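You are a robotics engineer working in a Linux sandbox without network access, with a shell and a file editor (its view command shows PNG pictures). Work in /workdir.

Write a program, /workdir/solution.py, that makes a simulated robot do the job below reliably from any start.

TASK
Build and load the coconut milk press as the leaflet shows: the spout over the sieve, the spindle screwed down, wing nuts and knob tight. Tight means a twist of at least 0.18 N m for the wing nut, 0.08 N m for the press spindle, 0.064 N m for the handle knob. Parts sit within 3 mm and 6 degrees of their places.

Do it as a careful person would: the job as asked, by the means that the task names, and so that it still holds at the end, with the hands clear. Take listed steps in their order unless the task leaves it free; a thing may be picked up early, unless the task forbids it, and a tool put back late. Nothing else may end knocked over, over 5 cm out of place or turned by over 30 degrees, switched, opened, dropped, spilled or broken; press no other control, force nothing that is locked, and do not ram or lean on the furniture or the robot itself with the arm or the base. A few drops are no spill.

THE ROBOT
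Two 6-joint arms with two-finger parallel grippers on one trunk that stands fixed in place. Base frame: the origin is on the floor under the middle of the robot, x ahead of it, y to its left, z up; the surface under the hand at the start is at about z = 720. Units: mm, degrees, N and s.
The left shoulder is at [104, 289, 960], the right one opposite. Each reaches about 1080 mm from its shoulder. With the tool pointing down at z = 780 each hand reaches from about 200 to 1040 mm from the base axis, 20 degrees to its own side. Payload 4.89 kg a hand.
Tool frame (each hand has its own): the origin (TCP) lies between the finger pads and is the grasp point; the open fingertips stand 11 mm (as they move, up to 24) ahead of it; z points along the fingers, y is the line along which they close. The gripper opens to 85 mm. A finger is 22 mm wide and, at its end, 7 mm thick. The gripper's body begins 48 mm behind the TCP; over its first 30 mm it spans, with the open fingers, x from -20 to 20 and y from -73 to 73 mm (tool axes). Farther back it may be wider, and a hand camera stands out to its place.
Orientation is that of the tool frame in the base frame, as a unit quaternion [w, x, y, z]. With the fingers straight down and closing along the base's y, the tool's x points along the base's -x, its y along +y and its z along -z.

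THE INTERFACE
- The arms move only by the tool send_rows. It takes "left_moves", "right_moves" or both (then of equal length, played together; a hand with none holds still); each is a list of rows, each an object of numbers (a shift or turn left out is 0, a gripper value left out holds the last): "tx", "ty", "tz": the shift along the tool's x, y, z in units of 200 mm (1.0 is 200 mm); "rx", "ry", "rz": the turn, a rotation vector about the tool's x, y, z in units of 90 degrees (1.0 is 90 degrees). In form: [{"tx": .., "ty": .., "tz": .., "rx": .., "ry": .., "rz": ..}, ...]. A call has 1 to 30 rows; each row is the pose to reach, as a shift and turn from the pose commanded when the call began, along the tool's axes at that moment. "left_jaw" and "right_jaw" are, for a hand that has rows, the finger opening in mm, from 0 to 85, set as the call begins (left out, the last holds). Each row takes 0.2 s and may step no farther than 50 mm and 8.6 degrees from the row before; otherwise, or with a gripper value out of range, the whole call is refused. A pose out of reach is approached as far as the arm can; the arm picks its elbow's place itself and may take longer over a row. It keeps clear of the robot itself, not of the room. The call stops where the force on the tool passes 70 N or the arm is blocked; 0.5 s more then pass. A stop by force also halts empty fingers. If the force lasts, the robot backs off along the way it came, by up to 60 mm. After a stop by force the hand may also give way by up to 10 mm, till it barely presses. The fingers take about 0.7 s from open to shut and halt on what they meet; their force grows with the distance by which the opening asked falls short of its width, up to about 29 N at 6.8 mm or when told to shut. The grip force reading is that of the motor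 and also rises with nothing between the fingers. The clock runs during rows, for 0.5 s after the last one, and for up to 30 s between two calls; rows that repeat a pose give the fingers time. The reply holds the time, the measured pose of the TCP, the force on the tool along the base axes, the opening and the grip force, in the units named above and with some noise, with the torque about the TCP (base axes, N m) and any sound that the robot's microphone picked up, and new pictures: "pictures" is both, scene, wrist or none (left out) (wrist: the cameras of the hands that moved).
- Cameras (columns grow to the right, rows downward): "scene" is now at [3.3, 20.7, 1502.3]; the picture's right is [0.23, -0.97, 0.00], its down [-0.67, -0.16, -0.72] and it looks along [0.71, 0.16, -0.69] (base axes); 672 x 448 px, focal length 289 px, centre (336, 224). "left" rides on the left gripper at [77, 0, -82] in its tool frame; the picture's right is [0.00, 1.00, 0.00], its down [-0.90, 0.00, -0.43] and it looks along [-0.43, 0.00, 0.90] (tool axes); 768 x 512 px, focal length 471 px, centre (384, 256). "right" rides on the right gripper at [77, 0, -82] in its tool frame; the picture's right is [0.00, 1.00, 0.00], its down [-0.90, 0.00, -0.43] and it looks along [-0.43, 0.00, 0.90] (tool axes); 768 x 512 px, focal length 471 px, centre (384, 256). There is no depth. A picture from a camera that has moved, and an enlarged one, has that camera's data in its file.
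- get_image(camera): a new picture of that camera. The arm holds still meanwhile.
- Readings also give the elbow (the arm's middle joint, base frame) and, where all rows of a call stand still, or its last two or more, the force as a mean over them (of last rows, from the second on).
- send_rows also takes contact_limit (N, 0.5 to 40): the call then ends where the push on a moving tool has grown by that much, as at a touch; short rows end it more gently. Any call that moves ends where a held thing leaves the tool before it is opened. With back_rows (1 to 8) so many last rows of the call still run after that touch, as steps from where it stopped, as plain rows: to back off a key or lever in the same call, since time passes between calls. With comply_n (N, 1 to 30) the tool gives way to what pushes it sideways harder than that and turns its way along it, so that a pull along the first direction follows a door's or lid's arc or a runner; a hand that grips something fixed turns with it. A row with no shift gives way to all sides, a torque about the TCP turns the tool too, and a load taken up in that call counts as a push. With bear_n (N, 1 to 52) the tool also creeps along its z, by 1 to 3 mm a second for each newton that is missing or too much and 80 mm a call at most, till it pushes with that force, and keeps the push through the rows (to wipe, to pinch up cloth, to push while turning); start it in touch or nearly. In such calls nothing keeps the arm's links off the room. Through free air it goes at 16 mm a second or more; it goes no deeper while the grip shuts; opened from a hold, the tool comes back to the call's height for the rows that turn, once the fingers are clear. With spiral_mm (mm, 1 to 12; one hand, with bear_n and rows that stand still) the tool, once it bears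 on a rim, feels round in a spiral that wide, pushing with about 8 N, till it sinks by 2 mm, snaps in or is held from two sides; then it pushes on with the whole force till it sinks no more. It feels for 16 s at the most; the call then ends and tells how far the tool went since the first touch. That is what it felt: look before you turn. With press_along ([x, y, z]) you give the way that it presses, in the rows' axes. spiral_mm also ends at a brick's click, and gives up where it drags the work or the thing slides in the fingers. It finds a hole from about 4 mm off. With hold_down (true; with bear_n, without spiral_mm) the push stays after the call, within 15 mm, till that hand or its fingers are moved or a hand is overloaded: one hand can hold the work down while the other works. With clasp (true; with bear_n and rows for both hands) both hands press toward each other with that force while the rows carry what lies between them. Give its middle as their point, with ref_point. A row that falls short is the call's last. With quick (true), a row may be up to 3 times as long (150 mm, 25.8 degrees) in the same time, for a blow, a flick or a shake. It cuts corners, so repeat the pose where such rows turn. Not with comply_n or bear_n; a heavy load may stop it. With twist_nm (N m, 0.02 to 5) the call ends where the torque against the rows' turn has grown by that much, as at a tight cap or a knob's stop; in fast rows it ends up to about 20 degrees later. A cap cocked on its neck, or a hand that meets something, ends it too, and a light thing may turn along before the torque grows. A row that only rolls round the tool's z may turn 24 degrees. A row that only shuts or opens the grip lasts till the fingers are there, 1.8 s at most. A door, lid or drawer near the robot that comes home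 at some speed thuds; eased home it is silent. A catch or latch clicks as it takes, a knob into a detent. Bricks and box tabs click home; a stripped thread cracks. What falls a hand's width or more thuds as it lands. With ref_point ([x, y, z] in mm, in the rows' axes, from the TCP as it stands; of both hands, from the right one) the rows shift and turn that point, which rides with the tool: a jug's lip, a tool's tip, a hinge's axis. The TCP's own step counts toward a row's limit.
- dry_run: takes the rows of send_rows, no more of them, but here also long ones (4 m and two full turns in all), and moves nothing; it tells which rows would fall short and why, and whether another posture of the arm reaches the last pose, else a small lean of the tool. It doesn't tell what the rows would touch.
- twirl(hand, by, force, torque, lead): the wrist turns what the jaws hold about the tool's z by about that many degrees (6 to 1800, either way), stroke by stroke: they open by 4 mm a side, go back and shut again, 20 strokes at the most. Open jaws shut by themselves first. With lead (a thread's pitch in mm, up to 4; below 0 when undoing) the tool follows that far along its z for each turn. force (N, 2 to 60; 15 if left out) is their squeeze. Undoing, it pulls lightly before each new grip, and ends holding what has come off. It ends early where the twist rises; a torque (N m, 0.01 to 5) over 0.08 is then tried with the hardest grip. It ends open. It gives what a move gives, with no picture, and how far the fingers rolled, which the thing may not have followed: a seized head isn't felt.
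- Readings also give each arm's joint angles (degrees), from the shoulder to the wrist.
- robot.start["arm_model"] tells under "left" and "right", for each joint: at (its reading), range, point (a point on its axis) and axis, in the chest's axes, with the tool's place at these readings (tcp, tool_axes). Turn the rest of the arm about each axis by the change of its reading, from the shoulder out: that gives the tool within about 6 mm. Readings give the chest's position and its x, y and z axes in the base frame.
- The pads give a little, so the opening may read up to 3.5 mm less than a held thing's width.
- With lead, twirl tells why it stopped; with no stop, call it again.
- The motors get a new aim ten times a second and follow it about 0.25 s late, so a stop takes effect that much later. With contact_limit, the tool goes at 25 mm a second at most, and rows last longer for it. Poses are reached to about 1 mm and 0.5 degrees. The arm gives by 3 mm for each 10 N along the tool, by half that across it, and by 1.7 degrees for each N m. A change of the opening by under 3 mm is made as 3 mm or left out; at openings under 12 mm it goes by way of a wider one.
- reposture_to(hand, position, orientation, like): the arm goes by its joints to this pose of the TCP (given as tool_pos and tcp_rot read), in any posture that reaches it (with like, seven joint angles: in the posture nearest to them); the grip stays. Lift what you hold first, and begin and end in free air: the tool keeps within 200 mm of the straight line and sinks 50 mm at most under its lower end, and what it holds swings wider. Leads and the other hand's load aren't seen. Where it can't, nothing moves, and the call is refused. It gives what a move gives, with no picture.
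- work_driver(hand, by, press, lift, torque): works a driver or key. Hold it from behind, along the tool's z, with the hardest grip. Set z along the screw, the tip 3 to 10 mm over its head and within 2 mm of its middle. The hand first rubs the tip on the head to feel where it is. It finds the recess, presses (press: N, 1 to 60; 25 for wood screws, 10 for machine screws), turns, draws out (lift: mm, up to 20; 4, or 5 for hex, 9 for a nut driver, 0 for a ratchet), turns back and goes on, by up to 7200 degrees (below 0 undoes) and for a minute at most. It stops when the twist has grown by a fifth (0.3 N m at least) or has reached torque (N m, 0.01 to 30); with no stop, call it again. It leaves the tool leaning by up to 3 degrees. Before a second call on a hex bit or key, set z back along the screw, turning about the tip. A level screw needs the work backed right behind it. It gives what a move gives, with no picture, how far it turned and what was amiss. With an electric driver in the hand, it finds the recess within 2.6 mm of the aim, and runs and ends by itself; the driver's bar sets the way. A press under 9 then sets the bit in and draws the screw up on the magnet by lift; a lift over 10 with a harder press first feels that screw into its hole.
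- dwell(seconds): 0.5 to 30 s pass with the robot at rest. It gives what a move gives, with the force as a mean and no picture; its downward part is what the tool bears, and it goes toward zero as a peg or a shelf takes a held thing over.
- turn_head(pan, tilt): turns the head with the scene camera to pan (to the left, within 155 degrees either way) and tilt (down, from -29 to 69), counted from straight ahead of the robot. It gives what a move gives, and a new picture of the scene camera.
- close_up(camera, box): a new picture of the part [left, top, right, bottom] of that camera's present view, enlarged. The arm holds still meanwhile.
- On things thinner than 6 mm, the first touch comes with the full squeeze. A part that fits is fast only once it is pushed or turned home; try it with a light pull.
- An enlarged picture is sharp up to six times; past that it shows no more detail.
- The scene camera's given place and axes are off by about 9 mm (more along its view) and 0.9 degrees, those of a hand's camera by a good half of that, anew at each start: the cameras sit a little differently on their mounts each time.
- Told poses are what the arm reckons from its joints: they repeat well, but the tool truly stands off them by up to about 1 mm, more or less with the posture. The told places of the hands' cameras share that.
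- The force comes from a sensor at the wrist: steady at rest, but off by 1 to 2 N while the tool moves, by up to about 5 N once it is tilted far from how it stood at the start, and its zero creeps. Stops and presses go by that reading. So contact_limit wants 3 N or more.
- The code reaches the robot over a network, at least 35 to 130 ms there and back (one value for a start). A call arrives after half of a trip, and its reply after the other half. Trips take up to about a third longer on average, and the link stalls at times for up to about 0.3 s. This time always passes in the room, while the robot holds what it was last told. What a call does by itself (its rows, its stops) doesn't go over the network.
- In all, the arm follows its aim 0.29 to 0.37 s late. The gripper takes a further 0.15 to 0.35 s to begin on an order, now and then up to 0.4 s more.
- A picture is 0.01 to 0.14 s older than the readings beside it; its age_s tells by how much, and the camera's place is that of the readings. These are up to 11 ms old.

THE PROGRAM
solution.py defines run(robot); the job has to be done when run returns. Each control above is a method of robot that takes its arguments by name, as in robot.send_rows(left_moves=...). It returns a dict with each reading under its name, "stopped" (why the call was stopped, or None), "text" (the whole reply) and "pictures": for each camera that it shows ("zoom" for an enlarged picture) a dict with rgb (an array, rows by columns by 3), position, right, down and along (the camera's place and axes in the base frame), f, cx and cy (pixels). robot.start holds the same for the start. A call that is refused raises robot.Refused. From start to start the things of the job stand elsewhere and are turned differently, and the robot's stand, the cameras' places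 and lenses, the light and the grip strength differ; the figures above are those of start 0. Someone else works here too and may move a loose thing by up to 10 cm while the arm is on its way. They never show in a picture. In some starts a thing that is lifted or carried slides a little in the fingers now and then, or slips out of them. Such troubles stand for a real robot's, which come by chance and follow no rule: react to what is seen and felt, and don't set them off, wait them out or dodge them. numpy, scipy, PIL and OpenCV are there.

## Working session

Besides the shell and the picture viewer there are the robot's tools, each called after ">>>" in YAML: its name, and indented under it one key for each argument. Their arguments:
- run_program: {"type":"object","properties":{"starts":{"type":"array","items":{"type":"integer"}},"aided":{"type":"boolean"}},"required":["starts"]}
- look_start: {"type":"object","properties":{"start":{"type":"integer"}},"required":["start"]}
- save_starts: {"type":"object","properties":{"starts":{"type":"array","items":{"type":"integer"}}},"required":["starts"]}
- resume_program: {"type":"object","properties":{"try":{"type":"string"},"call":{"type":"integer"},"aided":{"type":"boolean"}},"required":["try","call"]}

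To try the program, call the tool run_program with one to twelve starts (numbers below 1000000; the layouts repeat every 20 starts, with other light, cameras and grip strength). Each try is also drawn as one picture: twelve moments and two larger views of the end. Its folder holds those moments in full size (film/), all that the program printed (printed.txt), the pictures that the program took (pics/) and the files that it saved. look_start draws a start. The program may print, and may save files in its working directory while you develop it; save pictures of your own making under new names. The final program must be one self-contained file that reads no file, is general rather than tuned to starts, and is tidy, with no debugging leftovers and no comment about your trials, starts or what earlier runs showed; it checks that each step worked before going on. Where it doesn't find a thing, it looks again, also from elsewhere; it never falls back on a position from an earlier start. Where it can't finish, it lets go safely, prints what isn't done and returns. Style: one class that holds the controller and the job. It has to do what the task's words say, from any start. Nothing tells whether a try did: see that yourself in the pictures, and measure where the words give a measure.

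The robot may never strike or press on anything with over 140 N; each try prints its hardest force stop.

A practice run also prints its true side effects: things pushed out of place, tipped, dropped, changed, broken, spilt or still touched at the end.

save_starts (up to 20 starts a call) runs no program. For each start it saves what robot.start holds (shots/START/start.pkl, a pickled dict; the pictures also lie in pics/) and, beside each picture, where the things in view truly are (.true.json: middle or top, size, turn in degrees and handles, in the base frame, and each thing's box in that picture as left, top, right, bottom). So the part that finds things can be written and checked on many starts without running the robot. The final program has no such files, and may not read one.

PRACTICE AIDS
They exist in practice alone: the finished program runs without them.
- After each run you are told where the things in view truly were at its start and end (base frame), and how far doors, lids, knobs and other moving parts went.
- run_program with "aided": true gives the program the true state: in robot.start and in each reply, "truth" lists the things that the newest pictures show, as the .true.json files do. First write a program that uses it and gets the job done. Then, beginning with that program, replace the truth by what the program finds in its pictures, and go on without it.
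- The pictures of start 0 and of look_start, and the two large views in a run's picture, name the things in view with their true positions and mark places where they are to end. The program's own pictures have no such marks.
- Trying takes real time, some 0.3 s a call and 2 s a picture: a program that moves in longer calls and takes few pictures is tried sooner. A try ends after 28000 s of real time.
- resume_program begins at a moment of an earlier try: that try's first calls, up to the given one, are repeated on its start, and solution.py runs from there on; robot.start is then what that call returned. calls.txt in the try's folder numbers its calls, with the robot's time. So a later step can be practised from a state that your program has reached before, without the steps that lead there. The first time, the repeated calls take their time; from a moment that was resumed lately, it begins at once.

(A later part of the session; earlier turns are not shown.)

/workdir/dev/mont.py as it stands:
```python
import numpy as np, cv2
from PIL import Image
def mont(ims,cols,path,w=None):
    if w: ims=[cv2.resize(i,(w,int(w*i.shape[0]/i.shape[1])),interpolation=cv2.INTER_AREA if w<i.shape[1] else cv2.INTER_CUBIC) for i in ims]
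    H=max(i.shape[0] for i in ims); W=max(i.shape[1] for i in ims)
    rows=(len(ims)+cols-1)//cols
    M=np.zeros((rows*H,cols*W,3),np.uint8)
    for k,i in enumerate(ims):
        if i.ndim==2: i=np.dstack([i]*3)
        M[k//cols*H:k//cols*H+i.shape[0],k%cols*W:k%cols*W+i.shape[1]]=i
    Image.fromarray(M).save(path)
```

```bash
cd /workdir; ls; ls dev; cat dev/kin.py; cat dev/p3.py
```

```text
dev
last.sh
pics
runs
shots
solution.py
start0
tl.py
v
ba1.pkl
ba1.py
ba2.py
base.py
geo.py
h.py
h2.py
kin.py
lay.py
m3.py
mont.py
p1.py
p2.py
p3.py
pm.py
reach.py
src
import numpy as np
from scipy.spatial.transform import Rotation
UP = np.array([0.0, 0.0, 1.0])
def unit(v): return v / np.linalg.norm(v, axis=-1, keepdims=True)
def wrap(a, period=360.0): return (a + period / 2) % period - period / 2
def frame(position=(0, 0, 0), turn=(0, 0, 0)):
    pose = np.eye(4); pose[:3, :3] = Rotation.from_rotvec(turn, degrees=True).as_matrix(); pose[:3, 3] = position
    return pose
def level(x, y, z, yaw=0.0): return frame((x, y, z), (0, 0, yaw))
def pointing(yaw, lean=0.0): return frame(turn=(0, 0, yaw)) @ frame(turn=(0, 180 - lean, 0))
def raised(pose, dz): return frame((0, 0, dz)) @ pose
def heading(v): return np.degrees(np.arctan2(v[1], v[0]))
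class K:
    def __init__(self, robot):
        self.robot = robot; self.state = robot.start; self.truth = robot.start.get('truth')
        self.arms = {}
        for hand in ('left', 'right'):
            m = robot.start['arm_model'][hand]
            P = np.array(m['point']); n = np.array(m['axis'][1]); flat = lambda v: np.linalg.norm(np.cross(v, n))
            self.arms[hand] = dict(base=P[0] + robot.start['chest position'], span=flat(P[3] - P[1]) + flat(P[4] - P[3]), side=(P[5] - P[0]) @ n,
                link=abs((P[6] - P[5]) @ m['axis'][5]), hand=abs((m['tcp'] - P[5]) @ m['axis'][6]))
        self.aim = {h: self.tool(h) for h in self.arms}
    def call(self, name, **k):
        r = getattr(self.robot, name)(**k)
        if 'left_tool_pos' in r: self.state = r
        if r.get('truth'): self.truth = r['truth']
        return r
    def tool(self, hand):
        w, x, y, z = self.state[hand + '_tcp_rot']
        return frame(self.state[hand + '_tool_pos'], Rotation.from_quat([x, y, z, w]).as_rotvec(degrees=True))
    def wrist(self, hand, position, axis):
        a = self.arms[hand]
        w = position - a['hand'] * axis - a['base']
        phi = np.arctan2(w[1], w[0]) - np.arcsin(a['side'] / np.hypot(w[0], w[1]))
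        n = np.array([-np.sin(phi), np.cos(phi), 0]); out = unit(np.cross(axis, n))
        return out, a['span'] - np.linalg.norm(np.cross(w - a['link'] * out, n))
    def posture(self, hand, pose):
        out, slack = self.wrist(hand, pose[:3, 3], pose[:3, 2])
        return np.degrees(np.arctan2(out @ pose[:3, 1], -out @ pose[:3, 0])), slack
    def rolled(self, hand, position, axis, roll):
        out, _ = self.wrist(hand, position, axis)
        pose = frame(position); pose[:3, :3] = np.c_[-out, np.cross(out, axis), axis]
        return pose @ frame(turn=(0, 0, roll))
    def path(self, hand, a, b, step=45, rollstep=23):
        r0, r1 = self.posture(hand, a)[0], self.posture(hand, b)[0]
        swing = np.degrees(np.arccos(np.clip(a[:3, 2] @ b[:3, 2], -1, 1)))
        n = int(np.linalg.norm(b[:3, 3] - a[:3, 3]) / step) + 1
        while True:
            poses = [self.rolled(hand, a[:3, 3] + t * (b[:3, 3] - a[:3, 3]), unit(a[:3, 2] + t * (b[:3, 2] - a[:3, 2])), r0 + t * (r1 - r0)) for t in np.linspace(0, 1, n + 1)]
            R = Rotation.from_matrix(np.array(poses)[:, :3, :3])
            worst = np.degrees((R[:-1].inv() * R[1:]).magnitude().max())
            limit = rollstep if swing < 0.01 else 8.3
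            if worst <= limit: return poses[1:]
            n = max(n + 1, int(n * worst / limit))
    def play(self, hand, poses, jaw=None, **opts):
        for i in range(0, len(poses), 30):
            part = poses[i:i + 30]; inv = np.linalg.inv(self.aim[hand]); rows = []; last = np.zeros(3)
            for p in part:
                d = inv @ p; v = Rotation.from_matrix(d[:3, :3]).as_rotvec(degrees=True); size = np.linalg.norm(v)
                if np.linalg.norm(v - last) > 180: v = v * (size - 360) / size
                last = v
                rows.append(dict(zip(('tx', 'ty', 'tz', 'rx', 'ry', 'rz'), map(float, np.r_[d[:3, 3] / 200, v / 90]))))
            k = {hand + '_moves': rows, **opts}
            if jaw is not None and i == 0: k[hand + '_jaw'] = jaw
            r = self.call('send_rows', **k)
            self.aim[hand] = self.tool(hand) if r['stopped'] else part[-1]
            if r['stopped']: break
        return r
    def move(self, hand, *goals, jaw=None, step=45, **opts):
        poses = [self.aim[hand]]
        for g in goals: poses += self.path(hand, poses[-1], g, step)
        return self.play(hand, poses[1:] + poses[-1:], jaw, **opts)
import pickle
def things(k):
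    return k.truth['things'] if isinstance(k.truth, dict) else k.truth
def tipz(w): return float(np.interp(w,[0,12,25,40,56,70,85],[24.2,24.5,23.9,22.7,20.0,16.6,11]))
def run(robot):
    k = K(robot); log = []; rng = np.random.default_rng(int(abs(k.tool('left')[0,3])*10))
    seen = {}
    def note():
        for t in things(k): 
            key = t['name']
            if key == 'wing nut': key += str(t['centre'])
            seen[key] = t
    note()
    def shot(tag, hand, X=None, half=40):
        p = k.call('get_image', camera=hand)['pictures'][hand]; note()
        rec = lambda p, z: log.append(dict(tag=tag, hand=hand, zoom=z, pic={**p, 'rgb': __import__('cv2').imencode('.png', p['rgb'])[1]}, tool=None if hand=='scene' else k.tool(hand), jaw=None if hand=='scene' else k.state[hand+'_gripper_width'], truth=things(k)))
        rec(p, False)
        if X is not None:
            d = np.asarray(X, float) - p['position']; z = d @ p['along']; u = p['cx'] + p['f'] * (d @ p['right']) / z; v = p['cy'] + p['f'] * (d @ p['down']) / z
            H, W = p['rgb'].shape[:2]; w = min(half * p['f'] / z, H / 2); u = np.clip(u, 1.5 * w, W - 1.5 * w); v = np.clip(v, w, H - w)
            rec(k.call('close_up', camera=hand, box=[float(b) for b in (u - 1.5 * w, v - w, u + 1.5 * w, v + w)])['pictures']['zoom'], True)
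        if hand != 'scene':
            e = np.linalg.inv(k.aim[hand]) @ k.tool(hand)
            print(tag, hand, 't', k.state['t'], 'err', e[:3, 3].round(2), Rotation.from_matrix(e[:3, :3]).as_rotvec(degrees=True).round(2), 'roll, slack', np.round(k.posture(hand, k.tool(hand)), 1), 'j', k.state[hand + '_joint angles'][3::3], k.state['stopped'], 'T', k.state[hand+'_wrist_torque'], 'F', k.state[hand+'_contact_force'])
    def view(hand, X, dist, roll, lean=0, off=0):
        X = np.array(X, float); out = unit((X - k.arms[hand]['base']) * [1, 1, 0])
        for l in range(lean, 50, 3):
            axis = out * np.sin(np.radians(l)) - UP * np.cos(np.radians(l))
            p = X - dist * axis - off * out
            if k.wrist(hand, p, axis)[1] > 20: return k.rolled(hand, p, axis, roll)
    park = {h: level(560, s * 560, 1080) @ pointing(0) for h, s in (('left', 1), ('right', -1))}
    for h in park: k.move(h, park[h])
    shot('scene', 'scene', [780, 50, 720], 420)
    st = seen['press stand']; c = np.r_[st['centre'][:2], 780]
    for hand, names in (('left', ['catch beaker', 'milk sieve', 'drip pan', 'strainer dish', 'press cylinder', 'coconut bundle']), ('right', ['wooden plunger', 'cross beam', 'turning handle', 'press spindle', 'handle knob'] + [n for n in seen if n.startswith('wing nut')])):
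        for roll in (-110, 0, 110):
            k.move(hand, view(hand, c + np.r_[rng.normal(0, 10, 2), 0], 290, roll)); shot(f'stand{roll}', hand)
        mid = np.mean([seen[n]['centre'] for n in names], 0); mid[2] = 724
        k.move(hand, view(hand, mid, 330, 0, 0, 30)); shot('tray0', hand)
        k.move(hand, view(hand, mid + np.r_[rng.normal(0, 30, 2), 0], 260, rng.uniform(-150, 150))); shot('tray1', hand)
        for n in names:
            t = seen[n]; jaw = {'catch beaker': 70, 'milk sieve': 72, 'drip pan': 20, 'strainer dish': 85, 'press cylinder': 85, 'coconut bundle': 72, 'wooden plunger': 36, 'cross beam': 44, 'turning handle': 42, 'press spindle': 42, 'handle knob': 40}.get(n, 30)
            for _ in range(200):
                lean = rng.choice([0, 0, 15, -15, 25, -25]); yaw = rng.uniform(-180, 180); xy = np.array(t['centre'][:2], float)
                if n in ('cross beam', 'turning handle') or n.startswith('wing'): yaw = t['yaw'] + rng.choice([0, 180])
                if n == 'drip pan':
                    a = np.radians(t['yaw']); xy += 17 * np.array([-np.sin(a), np.cos(a)]) + 50 * np.array([-np.sin(np.radians(yaw)), np.cos(np.radians(yaw))])
                g = level(*(xy + rng.normal(0, 1.5, 2)), max(t['foot_top_z'][1] + 25, 812 if lean or n != 'wooden plunger' else 0)) @ pointing(yaw, lean) @ frame((0, 0, -tipz(jaw)))
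                r, s = k.posture(hand, g)
                if abs(r) < 170 and k.posture(hand, raised(g, 60))[1] > 10: break
            else: continue
            now = k.aim[hand]
            k.move(hand, raised(now, max(0, 890 - now[2, 3])), raised(g, max(0, 890 - g[2, 3])), g, jaw=jaw)
            shot('hover ' + n, hand, t['centre'], max(t['size']) * 0.6 + 12)
        k.move(hand, raised(k.aim[hand], 60), park[hand], jaw=85)
    pickle.dump(log, open('log.pkl', 'wb'))
```

```bash
cd /workdir; sed -i 's/limit = rollstep if swing < 0.01 else 8.3/limit = 8.3/' dev/kin.py
python3 - <<'E'
s=open('/workdir/dev/p3.py').read()
s=s.replace("            print(tag, hand, 't'","            if k.state['stopped']: print(tag, hand, 't'")
s=s.replace("    pickle.dump(log","    print('t',k.state['t'],len(log))\n    pickle.dump(log")
open('/workdir/dev/p3.py','w').write(s)
E
cat dev/kin.py dev/p3.py > solution.py
```

```text
(no output)
```

>>> run_program:
  starts: [20]
  aided: true

```text
start 20: the program ran to its end; ended at 128 s after 66 calls; force stops 0; side effects: none; picture: runs/022_start20/film.png
truly, at the start (base frame, mm): press stand middle [790.0, 154.0, 817.0], turned -176.0 degrees; catch beaker middle [698.0, 368.0, 742.0], turned -76.0 degrees; milk sieve middle [785.0, 389.0, 734.0], turned -76.0 degrees; drip pan middle [811.0, 545.0, 737.0], turned -76.0 degrees; strainer dish middle [869.0, 426.0, 733.0], turned -76.0 degrees; press cylinder middle [665.0, 530.0, 757.0], turned -76.0 degrees; coconut bundle middle [722.0, 456.0, 742.0], turned -76.0 degrees; wooden plunger middle [652.0, -54.0, 744.0], turned -86.0 degrees; cross beam middle [851.0, -117.0, 732.0], turned -86.0 degrees; turning handle middle [789.0, -166.0, 729.0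], turned -86.0 degrees; wing nut middle [738.0, -245.0, 734.0], turned -155.0 degrees; wing nut middle [669.0, -153.0, 734.0], turned -156.0 degrees; press spindle middle [736.0, -39.0, 765.0], turned -86.0 degrees; handle knob middle [626.0, -219.0, 733.0], turned 118.0 degrees; teal press tray middle [769.0, 473.0, 726.0], turned -76.0 degrees; teal spindle tray middle [746.0, -123.0, 733.0], turned -86.0 degrees
truly, at the end (base frame, mm): press stand middle [790.0, 154.0, 817.0], turned -176.0 degrees; catch beaker middle [698.0, 368.0, 742.0], turned -76.0 degrees; milk sieve middle [785.0, 389.0, 734.0], turned -76.0 degrees; drip pan middle [811.0, 545.0, 737.0], turned -76.0 degrees; strainer dish middle [869.0, 426.0, 733.0], turned -76.0 degrees; press cylinder middle [665.0, 530.0, 757.0], turned -76.0 degrees; coconut bundle middle [722.0, 456.0, 742.0], turned -76.0 degrees; wooden plunger middle [652.0, -54.0, 744.0], turned -86.0 degrees; cross beam middle [851.0, -117.0, 732.0], turned -86.0 degrees; turning handle middle [789.0, -166.0, 729.0], turned -86.0 degrees; wing nut middle [738.0, -245.0, 734.0], turned -155.0 degrees; wing nut middle [669.0, -153.0, 734.0], turned -156.0 degrees; press spindle middle [736.0, -39.0, 765.0], turned -86.0 degrees; handle knob middle [626.0, -219.0, 733.0], turned 118.0 degrees; teal press tray middle [769.0, 473.0, 726.0], turned -76.0 degrees
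t 128.2 38
```

>>> run_program:
  starts: [21,22,24,25,27,28,32,35,37,38]
  aided: true

```text
start 21: the program ran to its end; ended at 107 s after 66 calls; force stops 0; side effects: none; picture: runs/023_start21/film.png
truly, at the start (base frame, mm): press stand middle [757.0, 40.0, 817.0], turned 164.0 degrees; catch beaker middle [695.0, 280.0, 742.0], turned -99.0 degrees; milk sieve middle [784.0, 266.0, 734.0], turned -99.0 degrees; drip pan middle [917.0, 381.0, 738.0], turned 85.0 degrees; strainer dish middle [875.0, 268.0, 733.0], turned -99.0 degrees; press cylinder middle [726.0, 442.0, 757.0], turned -99.0 degrees; coconut bundle middle [751.0, 352.0, 742.0], turned -99.0 degrees; wooden plunger middle [708.0, -171.0, 744.0], turned -90.0 degrees; cross beam middle [903.0, -246.0, 732.0], turned -90.0 degrees; turning handle middle [794.0, -317.0, 729.0], turned -151.0 degrees; wing nut middle [731.0, -233.0, 734.0], turned 10.0 degrees; wing nut middle [690.0, -410.0, 730.0], turned 54.0 degrees; press spindle middle [793.0, -161.0, 765.0], turned -90.0 degrees; handle knob middle [853.0, -195.0, 733.0], turned -31.0 degrees; teal spindle tray middle [798.0, -246.0, 733.0], turned -90.0 degrees; teal press tray middle [801.0, 350.0, 726.0], turned -99.0 degrees
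truly, at the end (base frame, mm): press stand middle [757.0, 40.0, 817.0], turned 164.0 degrees; catch beaker middle [695.0, 280.0, 742.0], turned -99.0 degrees; milk sieve middle [784.0, 266.0, 734.0], turned -99.0 degrees; drip pan middle [917.0, 381.0, 738.0], turned 85.0 degrees; strainer dish middle [875.0, 268.0, 733.0], turned -99.0 degrees; press cylinder middle [726.0, 442.0, 757.0], turned -99.0 degrees; coconut bundle middle [751.0, 352.0, 742.0], turned -99.0 degrees; wooden plunger middle [708.0, -171.0, 744.0], turned -90.0 degrees; cross beam middle [903.0, -246.0, 732.0], turned -90.0 degrees; turning handle middle [794.0, -317.0, 729.0], turned -151.0 degrees; wing nut middle [731.0, -233.0, 734.0], turned 10.0 degrees; wing nut middle [690.0, -410.0, 730.0], turned 54.0 degrees; press spindle middle [793.0, -161.0, 765.0], turned -90.0 degrees; handle knob middle [853.0, -195.0, 733.0], turned -31.0 degrees
t 106.3 38

start 22: the program ran to its end; ended at 129 s after 68 calls; force stops 0; side effects: none; picture: runs/023_start22/film.png
truly, at the start (base frame, mm): press stand middle [802.0, 144.0, 817.0], turned -93.0 degrees; catch beaker middle [670.0, 363.0, 742.0], turned -95.0 degrees; milk sieve middle [760.0, 354.0, 734.0], turned -95.0 degrees; drip pan middle [836.0, 493.0, 737.0], turned -95.0 degrees; strainer dish middle [851.0, 361.0, 733.0], turned -95.0 degrees; press cylinder middle [692.0, 526.0, 757.0], turned -95.0 degrees; coconut bundle middle [722.0, 438.0, 742.0], turned -95.0 degrees; wooden plunger middle [658.0, -71.0, 744.0], turned -90.0 degrees; cross beam middle [868.0, -163.0, 732.0], turned -91.0 degrees; turning handle middle [788.0, -191.0, 729.0], turned -90.0 degrees; wing nut middle [725.0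, -140.0, 734.0], turned -74.0 degrees; wing nut middle [614.0, -206.0, 734.0], turned -104.0 degrees; press spindle middle [743.0, -61.0, 765.0], turned -90.0 degrees; handle knob middle [739.0, -248.0, 733.0], turned -37.0 degrees; teal press tray middle [773.0, 438.0, 726.0], turned -95.0 degrees; teal spindle tray middle [748.0, -146.0, 733.0], turned -90.0 degrees
truly, at the end (base frame, mm): press stand middle [802.0, 144.0, 817.0], turned -93.0 degrees; catch beaker middle [670.0, 363.0, 742.0], turned -95.0 degrees; milk sieve middle [760.0, 354.0, 734.0], turned -95.0 degrees; drip pan middle [836.0, 493.0, 737.0], turned -95.0 degrees; strainer dish middle [851.0, 361.0, 733.0], turned -95.0 degrees; press cylinder middle [692.0, 526.0, 757.0], turned -95.0 degrees; coconut bundle middle [722.0, 438.0, 742.0], turned -95.0 degrees; wooden plunger middle [658.0, -71.0, 744.0], turned -90.0 degrees; cross beam middle [868.0, -163.0, 732.0], turned -91.0 degrees; turning handle middle [788.0, -191.0, 729.0], turned -90.0 degrees; wing nut middle [725.0, -140.0, 734.0], turned -74.0 degrees; wing nut middle [614.0, -206.0, 734.0], turned -104.0 degrees; press spindle middle [743.0, -61.0, 765.0], turned -90.0 degrees; handle knob middle [739.0, -248.0, 733.0], turned -37.0 degrees; teal press tray middle [773.0, 438.0, 726.0], turned -95.0 degrees
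t 128.7 38

start 24: the program ran to its end; ended at 112 s after 66 calls; force stops 0; side effects: none; picture: runs/023_start24/film.png
truly, at the start (base frame, mm): press stand middle [759.0, -62.0, 817.0], turned 11.0 degrees; catch beaker middle [685.0, 216.0, 742.0], turned -106.0 degrees; milk sieve middle [772.0, 191.0, 734.0], turned -106.0 degrees; drip pan middle [872.0, 313.0, 737.0], turned -106.0 degrees; strainer dish middle [862.0, 181.0, 733.0], turned -106.0 degrees; press cylinder middle [737.0, 373.0, 757.0], turned -106.0 degrees; coconut bundle middle [750.0, 280.0, 742.0], turned -106.0 degrees; wooden plunger middle [708.0, -271.0, 744.0], turned -90.0 degrees; cross beam middle [903.0, -346.0, 732.0], turned -90.0 degrees; turning handle middle [758.0, -511.0, 725.0], turned -179.0 degrees; wing nut middle [719.0, -384.0, 734.0], turned 158.0 degrees; wing nut middle [780.0, -309.0, 734.0], turned 179.0 degrees; press spindle middle [793.0, -261.0, 765.0], turned -90.0 degrees; handle knob middle [780.0, -441.0, 733.0], turned -153.0 degrees; teal spindle tray middle [798.0, -346.0, 733.0], turned -90.0 degrees
truly, at the end (base frame, mm): press stand middle [759.0, -62.0, 817.0], turned 11.0 degrees; catch beaker middle [685.0, 216.0, 742.0], turned -106.0 degrees; milk sieve middle [772.0, 191.0, 734.0], turned -106.0 degrees; drip pan middle [872.0, 313.0, 737.0], turned -106.0 degrees; strainer dish middle [862.0, 181.0, 733.0], turned -106.0 degrees; press cylinder middle [737.0, 373.0, 757.0], turned -106.0 degrees; coconut bundle middle [750.0, 280.0, 742.0], turned -106.0 degrees; wooden plunger middle [708.0, -271.0, 744.0], turned -90.0 degrees; cross beam middle [903.0, -346.0, 732.0], turned -90.0 degrees;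 turning handle middle [758.0, -511.0, 725.0], turned -179.0 degrees; wing nut middle [719.0, -384.0, 734.0], turned 158.0 degrees; wing nut middle [780.0, -309.0, 734.0], turned 179.0 degrees; press spindle middle [793.0, -261.0, 765.0], turned -90.0 degrees; handle knob middle [780.0, -441.0, 733.0], turned -153.0 degrees; ladle middle [517.0, 875.0, 802.0], turned -11.0 degrees
t 111.8 38

start 25: the program ran to its end; ended at 115 s after 68 calls; force stops 0; side effects: none; picture: runs/023_start25/film.png
truly, at the start (base frame, mm): press stand middle [826.0, 147.0, 817.0], turned 165.0 degrees; catch beaker middle [667.0, 382.0, 742.0], turned -85.0 degrees; milk sieve middle [757.0, 390.0, 734.0], turned -85.0 degrees; drip pan middle [807.0, 540.0, 737.0], turned -85.0 degrees; strainer dish middle [845.0, 413.0, 733.0], turned -85.0 degrees; press cylinder middle [660.0, 547.0, 757.0], turned -85.0 degrees; coconut bundle middle [705.0, 465.0, 742.0], turned -85.0 degrees; wooden plunger middle [658.0, -71.0, 744.0], turned -90.0 degrees; cross beam middle [853.0, -146.0, 732.0], turned -90.0 degrees; turning handle middle [762.0, -250.0, 729.0], turned -2.0 degrees; wing nut middle [681.0, -171.0, 734.0], turned -73.0 degrees; wing nut middle [787.0, -92.0, 734.0], turned -64.0 degrees; press spindle middle [743.0, -61.0, 765.0], turned -90.0 degrees; handle knob middle [727.0, -308.0, 729.0], turned -142.0 degrees; teal press tray middle [754.0, 475.0, 726.0], turned -85.0 degrees; teal spindle tray middle [748.0, -146.0, 733.0], turned -90.0 degrees
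truly, at the end (base frame, mm): press stand middle [826.0, 147.0, 817.0], turned 165.0 degrees; catch beaker middle [667.0, 382.0, 742.0], turned -85.0 degrees; milk sieve middle [757.0, 390.0, 734.0], turned -85.0 degrees; drip pan middle [807.0, 540.0, 737.0], turned -85.0 degrees; strainer dish middle [845.0, 413.0, 733.0], turned -85.0 degrees; press cylinder middle [660.0, 547.0, 757.0], turned -85.0 degrees; coconut bundle middle [705.0, 465.0, 742.0], turned -85.0 degrees; wooden plunger middle [658.0, -71.0, 744.0], turned -90.0 degrees; cross beam middle [853.0, -146.0, 732.0], turned -90.0 degrees; turning handle middle [762.0, -250.0, 729.0], turned -2.0 degrees; wing nut middle [681.0, -171.0, 734.0], turned -73.0 degrees; wing nut middle [787.0, -92.0, 734.0], turned -64.0 degrees; press spindle middle [743.0, -61.0, 765.0], turned -90.0 degrees; handle knob middle [727.0, -308.0, 729.0], turned -142.0 degrees; teal press tray middle [754.0, 475.0, 726.0], turned -85.0 degrees
t 114.6 38

start 27: the program ran to its end; ended at 106 s after 65 calls; force stops 0; side effects: none; picture: runs/023_start27/film.png
truly, at the start (base frame, mm): press stand middle [718.0, 54.0, 817.0], turned 168.0 degrees; catch beaker middle [609.0, 270.0, 742.0], turned -86.0 degrees; milk sieve middle [699.0, 276.0, 734.0], turned -86.0 degrees; drip pan middle [752.0, 425.0, 737.0], turned -86.0 degrees; strainer dish middle [788.0, 297.0, 733.0], turned -86.0 degrees; press cylinder middle [605.0, 435.0, 757.0], turned -86.0 degrees; coconut bundle middle [648.0, 353.0, 742.0], turned -86.0 degrees; wooden plunger middle [629.0, -160.0, 744.0], turned -105.0 degrees; cross beam middle [798.0, -281.0, 732.0], turned -105.0 degrees; turning handle middle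 [730.0, -271.0, 729.0], turned -128.0 degrees; wing nut middle [647.0, -224.0, 734.0], turned 0.0 degrees; wing nut middle [697.0, -383.0, 734.0], turned 173.0 degrees; press spindle middle [713.0, -171.0, 765.0], turned -105.0 degrees; handle knob middle [570.0, -218.0, 733.0], turned -115.0 degrees; teal press tray middle [698.0, 361.0, 726.0], turned -86.0 degrees; teal spindle tray middle [697.0, -255.0, 733.0], turned -105.0 degrees
truly, at the end (base frame, mm): press stand middle [718.0, 54.0, 817.0], turned 168.0 degrees; catch beaker middle [609.0, 270.0, 742.0], turned -86.0 degrees; milk sieve middle [699.0, 276.0, 734.0], turned -86.0 degrees; drip pan middle [752.0, 425.0, 737.0], turned -86.0 degrees; strainer dish middle [788.0, 297.0, 733.0], turned -86.0 degrees; press cylinder middle [605.0, 435.0, 757.0], turned -86.0 degrees; coconut bundle middle [648.0, 353.0, 742.0], turned -86.0 degrees; wooden plunger middle [629.0, -160.0, 744.0], turned -105.0 degrees; cross beam middle [798.0, -281.0, 732.0], turned -105.0 degrees; turning handle middle [730.0, -271.0, 729.0], turned -128.0 degrees; wing nut middle [647.0, -224.0, 734.0], turned 0.0 degrees; wing nut middle [697.0, -383.0, 734.0], turned 173.0 degrees; press spindle middle [713.0, -171.0, 765.0], turned -105.0 degrees; handle knob middle [570.0, -218.0, 733.0], turned -115.0 degrees; teal press tray middle [698.0, 361.0, 726.0], turned -86.0 degrees
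t 106.2 38

start 28: the program ran to its end; ended at 120 s after 68 calls; force stops 0; side effects: none; picture: runs/023_start28/film.png
truly, at the start (base frame, mm): press stand middle [832.0, -57.0, 817.0], turned -81.0 degrees; catch beaker middle [707.0, 220.0, 742.0], turned -107.0 degrees; milk sieve middle [794.0, 194.0, 734.0], turned -107.0 degrees; drip pan middle [896.0, 315.0, 737.0], turned -107.0 degrees; strainer dish middle [884.0, 182.0, 733.0], turned -107.0 degrees; press cylinder middle [761.0, 376.0, 757.0], turned -107.0 degrees; coconut bundle middle [773.0, 283.0, 742.0], turned -107.0 degrees; wooden plunger middle [693.0, -277.0, 744.0], turned -88.0 degrees; cross beam middle [890.0, -346.0, 732.0], turned -88.0 degrees; turning handle middle [767.0, -438.0, 729.0], turned 148.0 degrees; wing nut middle [663.0, -396.0, 734.0], turned 3.0 degrees; wing nut middle [741.0, -346.0, 734.0], turned -173.0 degrees; press spindle middle [777.0, -265.0, 765.0], turned -88.0 degrees; handle knob middle [693.0, -342.0, 733.0], turned 178.0 degrees; teal spindle tray middle [785.0, -349.0, 733.0], turned -88.0 degrees; teal press tray middle [823.0, 274.0, 726.0], turned -107.0 degrees
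truly, at the end (base frame, mm): press stand middle [832.0, -57.0, 817.0], turned -81.0 degrees; catch beaker middle [707.0, 220.0, 742.0], turned -107.0 degrees; milk sieve middle [794.0, 194.0, 734.0], turned -107.0 degrees; drip pan middle [896.0, 315.0, 737.0], turned -107.0 degrees; strainer dish middle [884.0, 182.0, 733.0], turned -107.0 degrees; press cylinder middle [761.0, 376.0, 757.0], turned -107.0 degrees; coconut bundle middle [773.0, 283.0, 742.0], turned -107.0 degrees; wooden plunger middle [693.0, -277.0, 744.0], turned -88.0 degrees; cross beam middle [890.0, -346.0, 732.0], turned -88.0 degrees; turning handle middle [767.0, -438.0, 729.0], turned 148.0 degrees; wing nut middle [663.0, -396.0, 734.0], turned 3.0 degrees; wing nut middle [741.0, -346.0, 734.0], turned -173.0 degrees; press spindle middle [777.0, -265.0, 765.0], turned -88.0 degrees; handle knob middle [693.0, -342.0, 733.0], turned 178.0 degrees; ladle middle [517.0, 875.0, 802.0], turned -11.0 degrees
t 120.3 38

start 32: the program ran to its end; ended at 104 s after 65 calls; force stops 0; side effects: none; picture: runs/023_start32/film.png
truly, at the start (base frame, mm): press stand middle [860.0, 3.0, 817.0], turned -97.0 degrees; catch beaker middle [698.0, 200.0, 742.0], turned -88.0 degrees; milk sieve middle [788.0, 204.0, 734.0], turned -88.0 degrees; drip pan middle [845.0, 351.0, 737.0], turned -88.0 degrees; strainer dish middle [877.0, 223.0, 733.0], turned -88.0 degrees; press cylinder middle [698.0, 365.0, 757.0], turned -88.0 degrees; coconut bundle middle [740.0, 282.0, 742.0], turned -88.0 degrees; wooden plunger middle [715.0, -211.0, 744.0], turned -95.0 degrees; cross beam middle [903.0, -301.0, 732.0], turned -95.0 degrees; turning handle middle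 [823.0, -352.0, 729.0], turned 60.0 degrees; wing nut middle [667.0, -294.0, 734.0], turned -143.0 degrees; wing nut middle [711.0, -411.0, 734.0], turned 17.0 degrees; press spindle middle [800.0, -208.0, 765.0], turned -95.0 degrees; handle knob middle [789.0, -253.0, 733.0], turned 160.0 degrees; teal spindle tray middle [799.0, -293.0, 733.0], turned -95.0 degrees; teal press tray middle [789.0, 289.0, 726.0], turned -88.0 degrees
truly, at the end (base frame, mm): press stand middle [860.0, 3.0, 817.0], turned -97.0 degrees; catch beaker middle [698.0, 200.0, 742.0], turned -88.0 degrees; milk sieve middle [788.0, 204.0, 734.0], turned -88.0 degrees; drip pan middle [845.0, 351.0, 737.0], turned -88.0 degrees; strainer dish middle [877.0, 223.0, 733.0], turned -88.0 degrees; press cylinder middle [698.0, 365.0, 757.0], turned -88.0 degrees; coconut bundle middle [740.0, 282.0, 742.0], turned -88.0 degrees; wooden plunger middle [715.0, -211.0, 744.0], turned -95.0 degrees; cross beam middle [903.0, -301.0, 732.0], turned -95.0 degrees; turning handle middle [823.0, -352.0, 729.0], turned 60.0 degrees; wing nut middle [667.0, -294.0, 734.0], turned -143.0 degrees; wing nut middle [711.0, -411.0, 734.0], turned 17.0 degrees; press spindle middle [800.0, -208.0, 765.0], turned -95.0 degrees; handle knob middle [789.0, -253.0, 733.0], turned 160.0 degrees
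t 104.2 38

start 35: the program ran to its end; ended at 100 s after 66 calls; force stops 0; side effects: none; picture: runs/023_start35/film.png
truly, at the start (base frame, mm): press stand middle [687.0, -20.0, 817.0], turned -91.0 degrees; catch beaker middle [530.0, 234.0, 742.0], turned -98.0 degrees; milk sieve middle [619.0, 222.0, 734.0], turned -98.0 degrees; drip pan middle [697.0, 363.0, 737.0], turned -9.0 degrees; strainer dish middle [711.0, 224.0, 733.0], turned -98.0 degrees; press cylinder middle [560.0, 397.0, 757.0], turned -98.0 degrees; coconut bundle middle [586.0, 307.0, 742.0], turned -98.0 degrees; wooden plunger middle [558.0, -224.0, 744.0], turned -91.0 degrees; cross beam middle [752.0, -302.0, 732.0], turned -91.0 degrees; turning handle middle [689.0, -270.0, 729.0], turned 85.0 degrees; wing nut middle [630.0, -293.0, 734.0], turned -163.0 degrees; wing nut middle [515.0, -342.0, 735.0], turned 166.0 degrees; press spindle middle [643.0, -215.0, 765.0], turned -91.0 degrees; handle knob middle [613.0, -398.0, 733.0], turned 117.0 degrees; teal press tray middle [636.0, 306.0, 726.0], turned -98.0 degrees; teal spindle tray middle [647.0, -300.0, 733.0], turned -91.0 degrees
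truly, at the end (base frame, mm): press stand middle [687.0, -20.0, 817.0], turned -91.0 degrees; catch beaker middle [530.0, 234.0, 742.0], turned -98.0 degrees; milk sieve middle [619.0, 222.0, 734.0], turned -98.0 degrees; drip pan middle [697.0, 363.0, 737.0], turned -9.0 degrees; strainer dish middle [711.0, 224.0, 733.0], turned -98.0 degrees; press cylinder middle [560.0, 397.0, 757.0], turned -98.0 degrees; coconut bundle middle [586.0, 307.0, 742.0], turned -98.0 degrees; wooden plunger middle [558.0, -224.0, 744.0], turned -91.0 degrees; cross beam middle [752.0, -302.0, 732.0], turned -91.0 degrees; turning handle middle [689.0, -270.0, 729.0], turned 85.0 degrees; wing nut middle [630.0, -293.0, 734.0], turned -163.0 degrees; wing nut middle [515.0, -342.0, 735.0], turned 166.0 degrees; press spindle middle [643.0, -215.0, 765.0], turned -91.0 degrees; handle knob middle [613.0, -398.0, 733.0], turned 117.0 degrees; teal press tray middle [636.0, 306.0, 726.0], turned -98.0 degrees
t 100.3 38

start 37: the program ran to its end; ended at 131 s after 68 calls; force stops 0; side effects: none; picture: runs/023_start37/film.png
truly, at the start (base frame, mm): press stand middle [852.0, -4.0, 817.0], turned 81.0 degrees; catch beaker middle [689.0, 220.0, 742.0], turned -96.0 degrees; milk sieve middle [778.0, 211.0, 734.0], turned -96.0 degrees; drip pan middle [855.0, 349.0, 737.0], turned -96.0 degrees; strainer dish middle [870.0, 217.0, 733.0], turned -96.0 degrees; press cylinder middle [712.0, 383.0, 757.0], turned -96.0 degrees; coconut bundle middle [741.0, 295.0, 742.0], turned -96.0 degrees; wooden plunger middle [721.0, -236.0, 744.0], turned -89.0 degrees; cross beam middle [918.0, -308.0, 732.0], turned -89.0 degrees; turning handle middle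 [834.0, -308.0, 729.0], turned 92.0 degrees; wing nut middle [712.0, -423.0, 734.0], turned -99.0 degrees; wing nut middle [782.0, -297.0, 734.0], turned -98.0 degrees; press spindle middle [806.0, -225.0, 765.0], turned -89.0 degrees; handle knob middle [863.0, -419.0, 733.0], turned -148.0 degrees; teal spindle tray middle [813.0, -309.0, 733.0], turned -89.0 degrees; teal press tray middle [792.0, 295.0, 726.0], turned -96.0 degrees
truly, at the end (base frame, mm): press stand middle [852.0, -4.0, 817.0], turned 81.0 degrees; catch beaker middle [689.0, 220.0, 742.0], turned -96.0 degrees; milk sieve middle [778.0, 211.0, 734.0], turned -96.0 degrees; drip pan middle [855.0, 349.0, 737.0], turned -96.0 degrees; strainer dish middle [870.0, 217.0, 733.0], turned -96.0 degrees; press cylinder middle [712.0, 383.0, 757.0], turned -96.0 degrees; coconut bundle middle [741.0, 295.0, 742.0], turned -96.0 degrees; wooden plunger middle [721.0, -236.0, 744.0], turned -89.0 degrees; cross beam middle [918.0, -308.0, 732.0], turned -89.0 degrees; turning handle middle [834.0, -308.0, 729.0], turned 92.0 degrees; wing nut middle [712.0, -423.0, 734.0], turned -99.0 degrees; wing nut middle [782.0, -297.0, 734.0], turned -98.0 degrees; press spindle middle [806.0, -225.0, 765.0], turned -89.0 degrees; handle knob middle [863.0, -419.0, 733.0], turned -148.0 degrees
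t 131.3 38

start 38: the program ran to its end; ended at 112 s after 64 calls; force stops 0; side effects: none; picture: runs/023_start38/film.png
truly, at the start (base frame, mm): press stand middle [920.0, 84.0, 817.0], turned 91.0 degrees; catch beaker middle [726.0, 337.0, 742.0], turned -97.0 degrees; milk sieve middle [815.0, 326.0, 734.0], turned -97.0 degrees; drip pan middle [894.0, 463.0, 737.0], turned -97.0 degrees; strainer dish middle [906.0, 331.0, 733.0], turned -97.0 degrees; press cylinder middle [751.0, 500.0, 757.0], turned -97.0 degrees; coconut bundle middle [779.0, 411.0, 742.0], turned -97.0 degrees; wooden plunger middle [758.0, -121.0, 744.0], turned -90.0 degrees; cross beam middle [949.0, -167.0, 732.0], turned -92.0 degrees; turning handle middle [845.0, -354.0, 725.0], turned -175.0 degrees; wing nut middle [801.0, -271.0, 734.0], turned -6.0 degrees; press spindle middle [843.0, -111.0, 765.0], turned -90.0 degrees; handle knob middle [816.0, -219.0, 733.0], turned -15.0 degrees; teal press tray middle [830.0, 410.0, 726.0], turned -97.0 degrees
truly, at the end (base frame, mm): press stand middle [920.0, 84.0, 817.0], turned 91.0 degrees; catch beaker middle [726.0, 337.0, 742.0], turned -97.0 degrees; milk sieve middle [815.0, 326.0, 734.0], turned -97.0 degrees; drip pan middle [894.0, 463.0, 737.0], turned -97.0 degrees; strainer dish middle [906.0, 331.0, 733.0], turned -97.0 degrees; press cylinder middle [751.0, 500.0, 757.0], turned -97.0 degrees; coconut bundle middle [779.0, 411.0, 742.0], turned -97.0 degrees; wooden plunger middle [742.0, -167.0, 744.0], turned -93.0 degrees; cross beam middle [949.0, -167.0, 732.0], turned -92.0 degrees; turning handle middle [845.0, -354.0, 725.0], turned -175.0 degrees; wing nut middle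 [801.0, -271.0, 734.0], turned -6.0 degrees; wing nut middle [744.0, -307.0, 734.0], turned 147.0 degrees; press spindle middle [843.0, -111.0, 765.0], turned -90.0 degrees; handle knob middle [816.0, -219.0, 733.0], turned -15.0 degrees
t 111.8 36
```

```bash
cd /workdir; ls runs | tail -12; ls runs/022_start20 runs/022_start20/pics | head -30; cat dev/geo.py | head -60
```

```text
021_start38
022_start20
023_start21
023_start22
023_start24
023_start25
023_start27
023_start28
023_start32
023_start35
023_start37
023_start38
runs/022_start20:
calls.txt
film
film.png
log.pkl
pics
printed.txt
solution.py

runs/022_start20/pics:
000_left.json
000_left.png
000_right.json
000_right.png
000_scene.json
000_scene.png
003_scene.json
003_scene.png
004_zoom.json
004_zoom.png
006_left.json
006_left.png
009_left.json
009_left.png
011_left.json
011_left.png
014_left.json
014_left.png
016_left.json
016_left.png
import numpy as np, cv2, pickle
from scipy.spatial.transform import Rotation as Rot
from scipy.optimize import least_squares
from scipy.ndimage import map_coordinates, gaussian_filter
from mont import mont
def cam(p,d=None):
    A=np.array([p['right'],p['down'],p['along']],float).T; C=np.array(p['position'],float)
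    U,_,Vt=np.linalg.svd(A); A=U@Vt
    if d is not None:
        C=C+A@d[:3]; A=A@Rot.from_rotvec(d[3:6],degrees=True).as_matrix()
    return C,A,p['f'],np.array([p['cx'],p['cy']])
def proj(c,X):
    C,A,f,c0=c; q=(np.asarray(X,float)-C)@A
    return c0+f*q[...,:2]/q[...,2:]
def back(c,uv,z):
    C,A,f,c0=c; uv=np.asarray(uv,float); d=np.concatenate([(uv-c0)/f,np.ones(uv.shape[:-1]+(1,))],-1)@A.T
    return C+d*((z-C[2])/d[...,2:])
def circ(c,r,n=90):
    a=np.arange(n)*2*np.pi/n
    return np.c_[c[0]+r*np.cos(a),c[1]+r*np.sin(a),np.full(n,c[2])]
def samp(img,uv):
    return map_coordinates(img,[uv[...,1]-0.5,uv[...,0]-0.5],order=1,mode='nearest')
def edges(p,c,cen,r,span,sign,n=90,chan=None):
    g=p['rgb'].astype(float); g=g.min(2) if chan is None else g@chan; g=gaussian_filter(g,0.8)
    s=np.linspace(-span,span,81); a=np.arange(n)*2*np.pi/n
    X=np.stack([cen[0]+(r+s)[None]*np.cos(a)[:,None],cen[1]+(r+s)[None]*np.sin(a)[:,None],np.full((n,len(s)),cen[2])],-1)
    uv=proj(c,X); v=samp(g,uv); d=np.gradient(v,axis=1)*sign if sign else np.abs(np.gradient(v,axis=1))
    k=d.argmax(1); H,W=g.shape
    P=uv[np.arange(n),k]; ok=(k>0)&(k<80)&(P[:,0]>2)&(P[:,0]<W-2)&(P[:,1]>2)&(P[:,1]<H-2)
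    return P[ok]
def draw(p,c,curves,col=(0,255,0),im=None):
    im=p['rgb'].copy() if im is None else im
    for X in curves:
        uv=proj(c,X)-0.5
        cv2.polylines(im,[np.round(uv*16).astype(np.int32)],True,col,1,cv2.LINE_AA,4)
    return im
```

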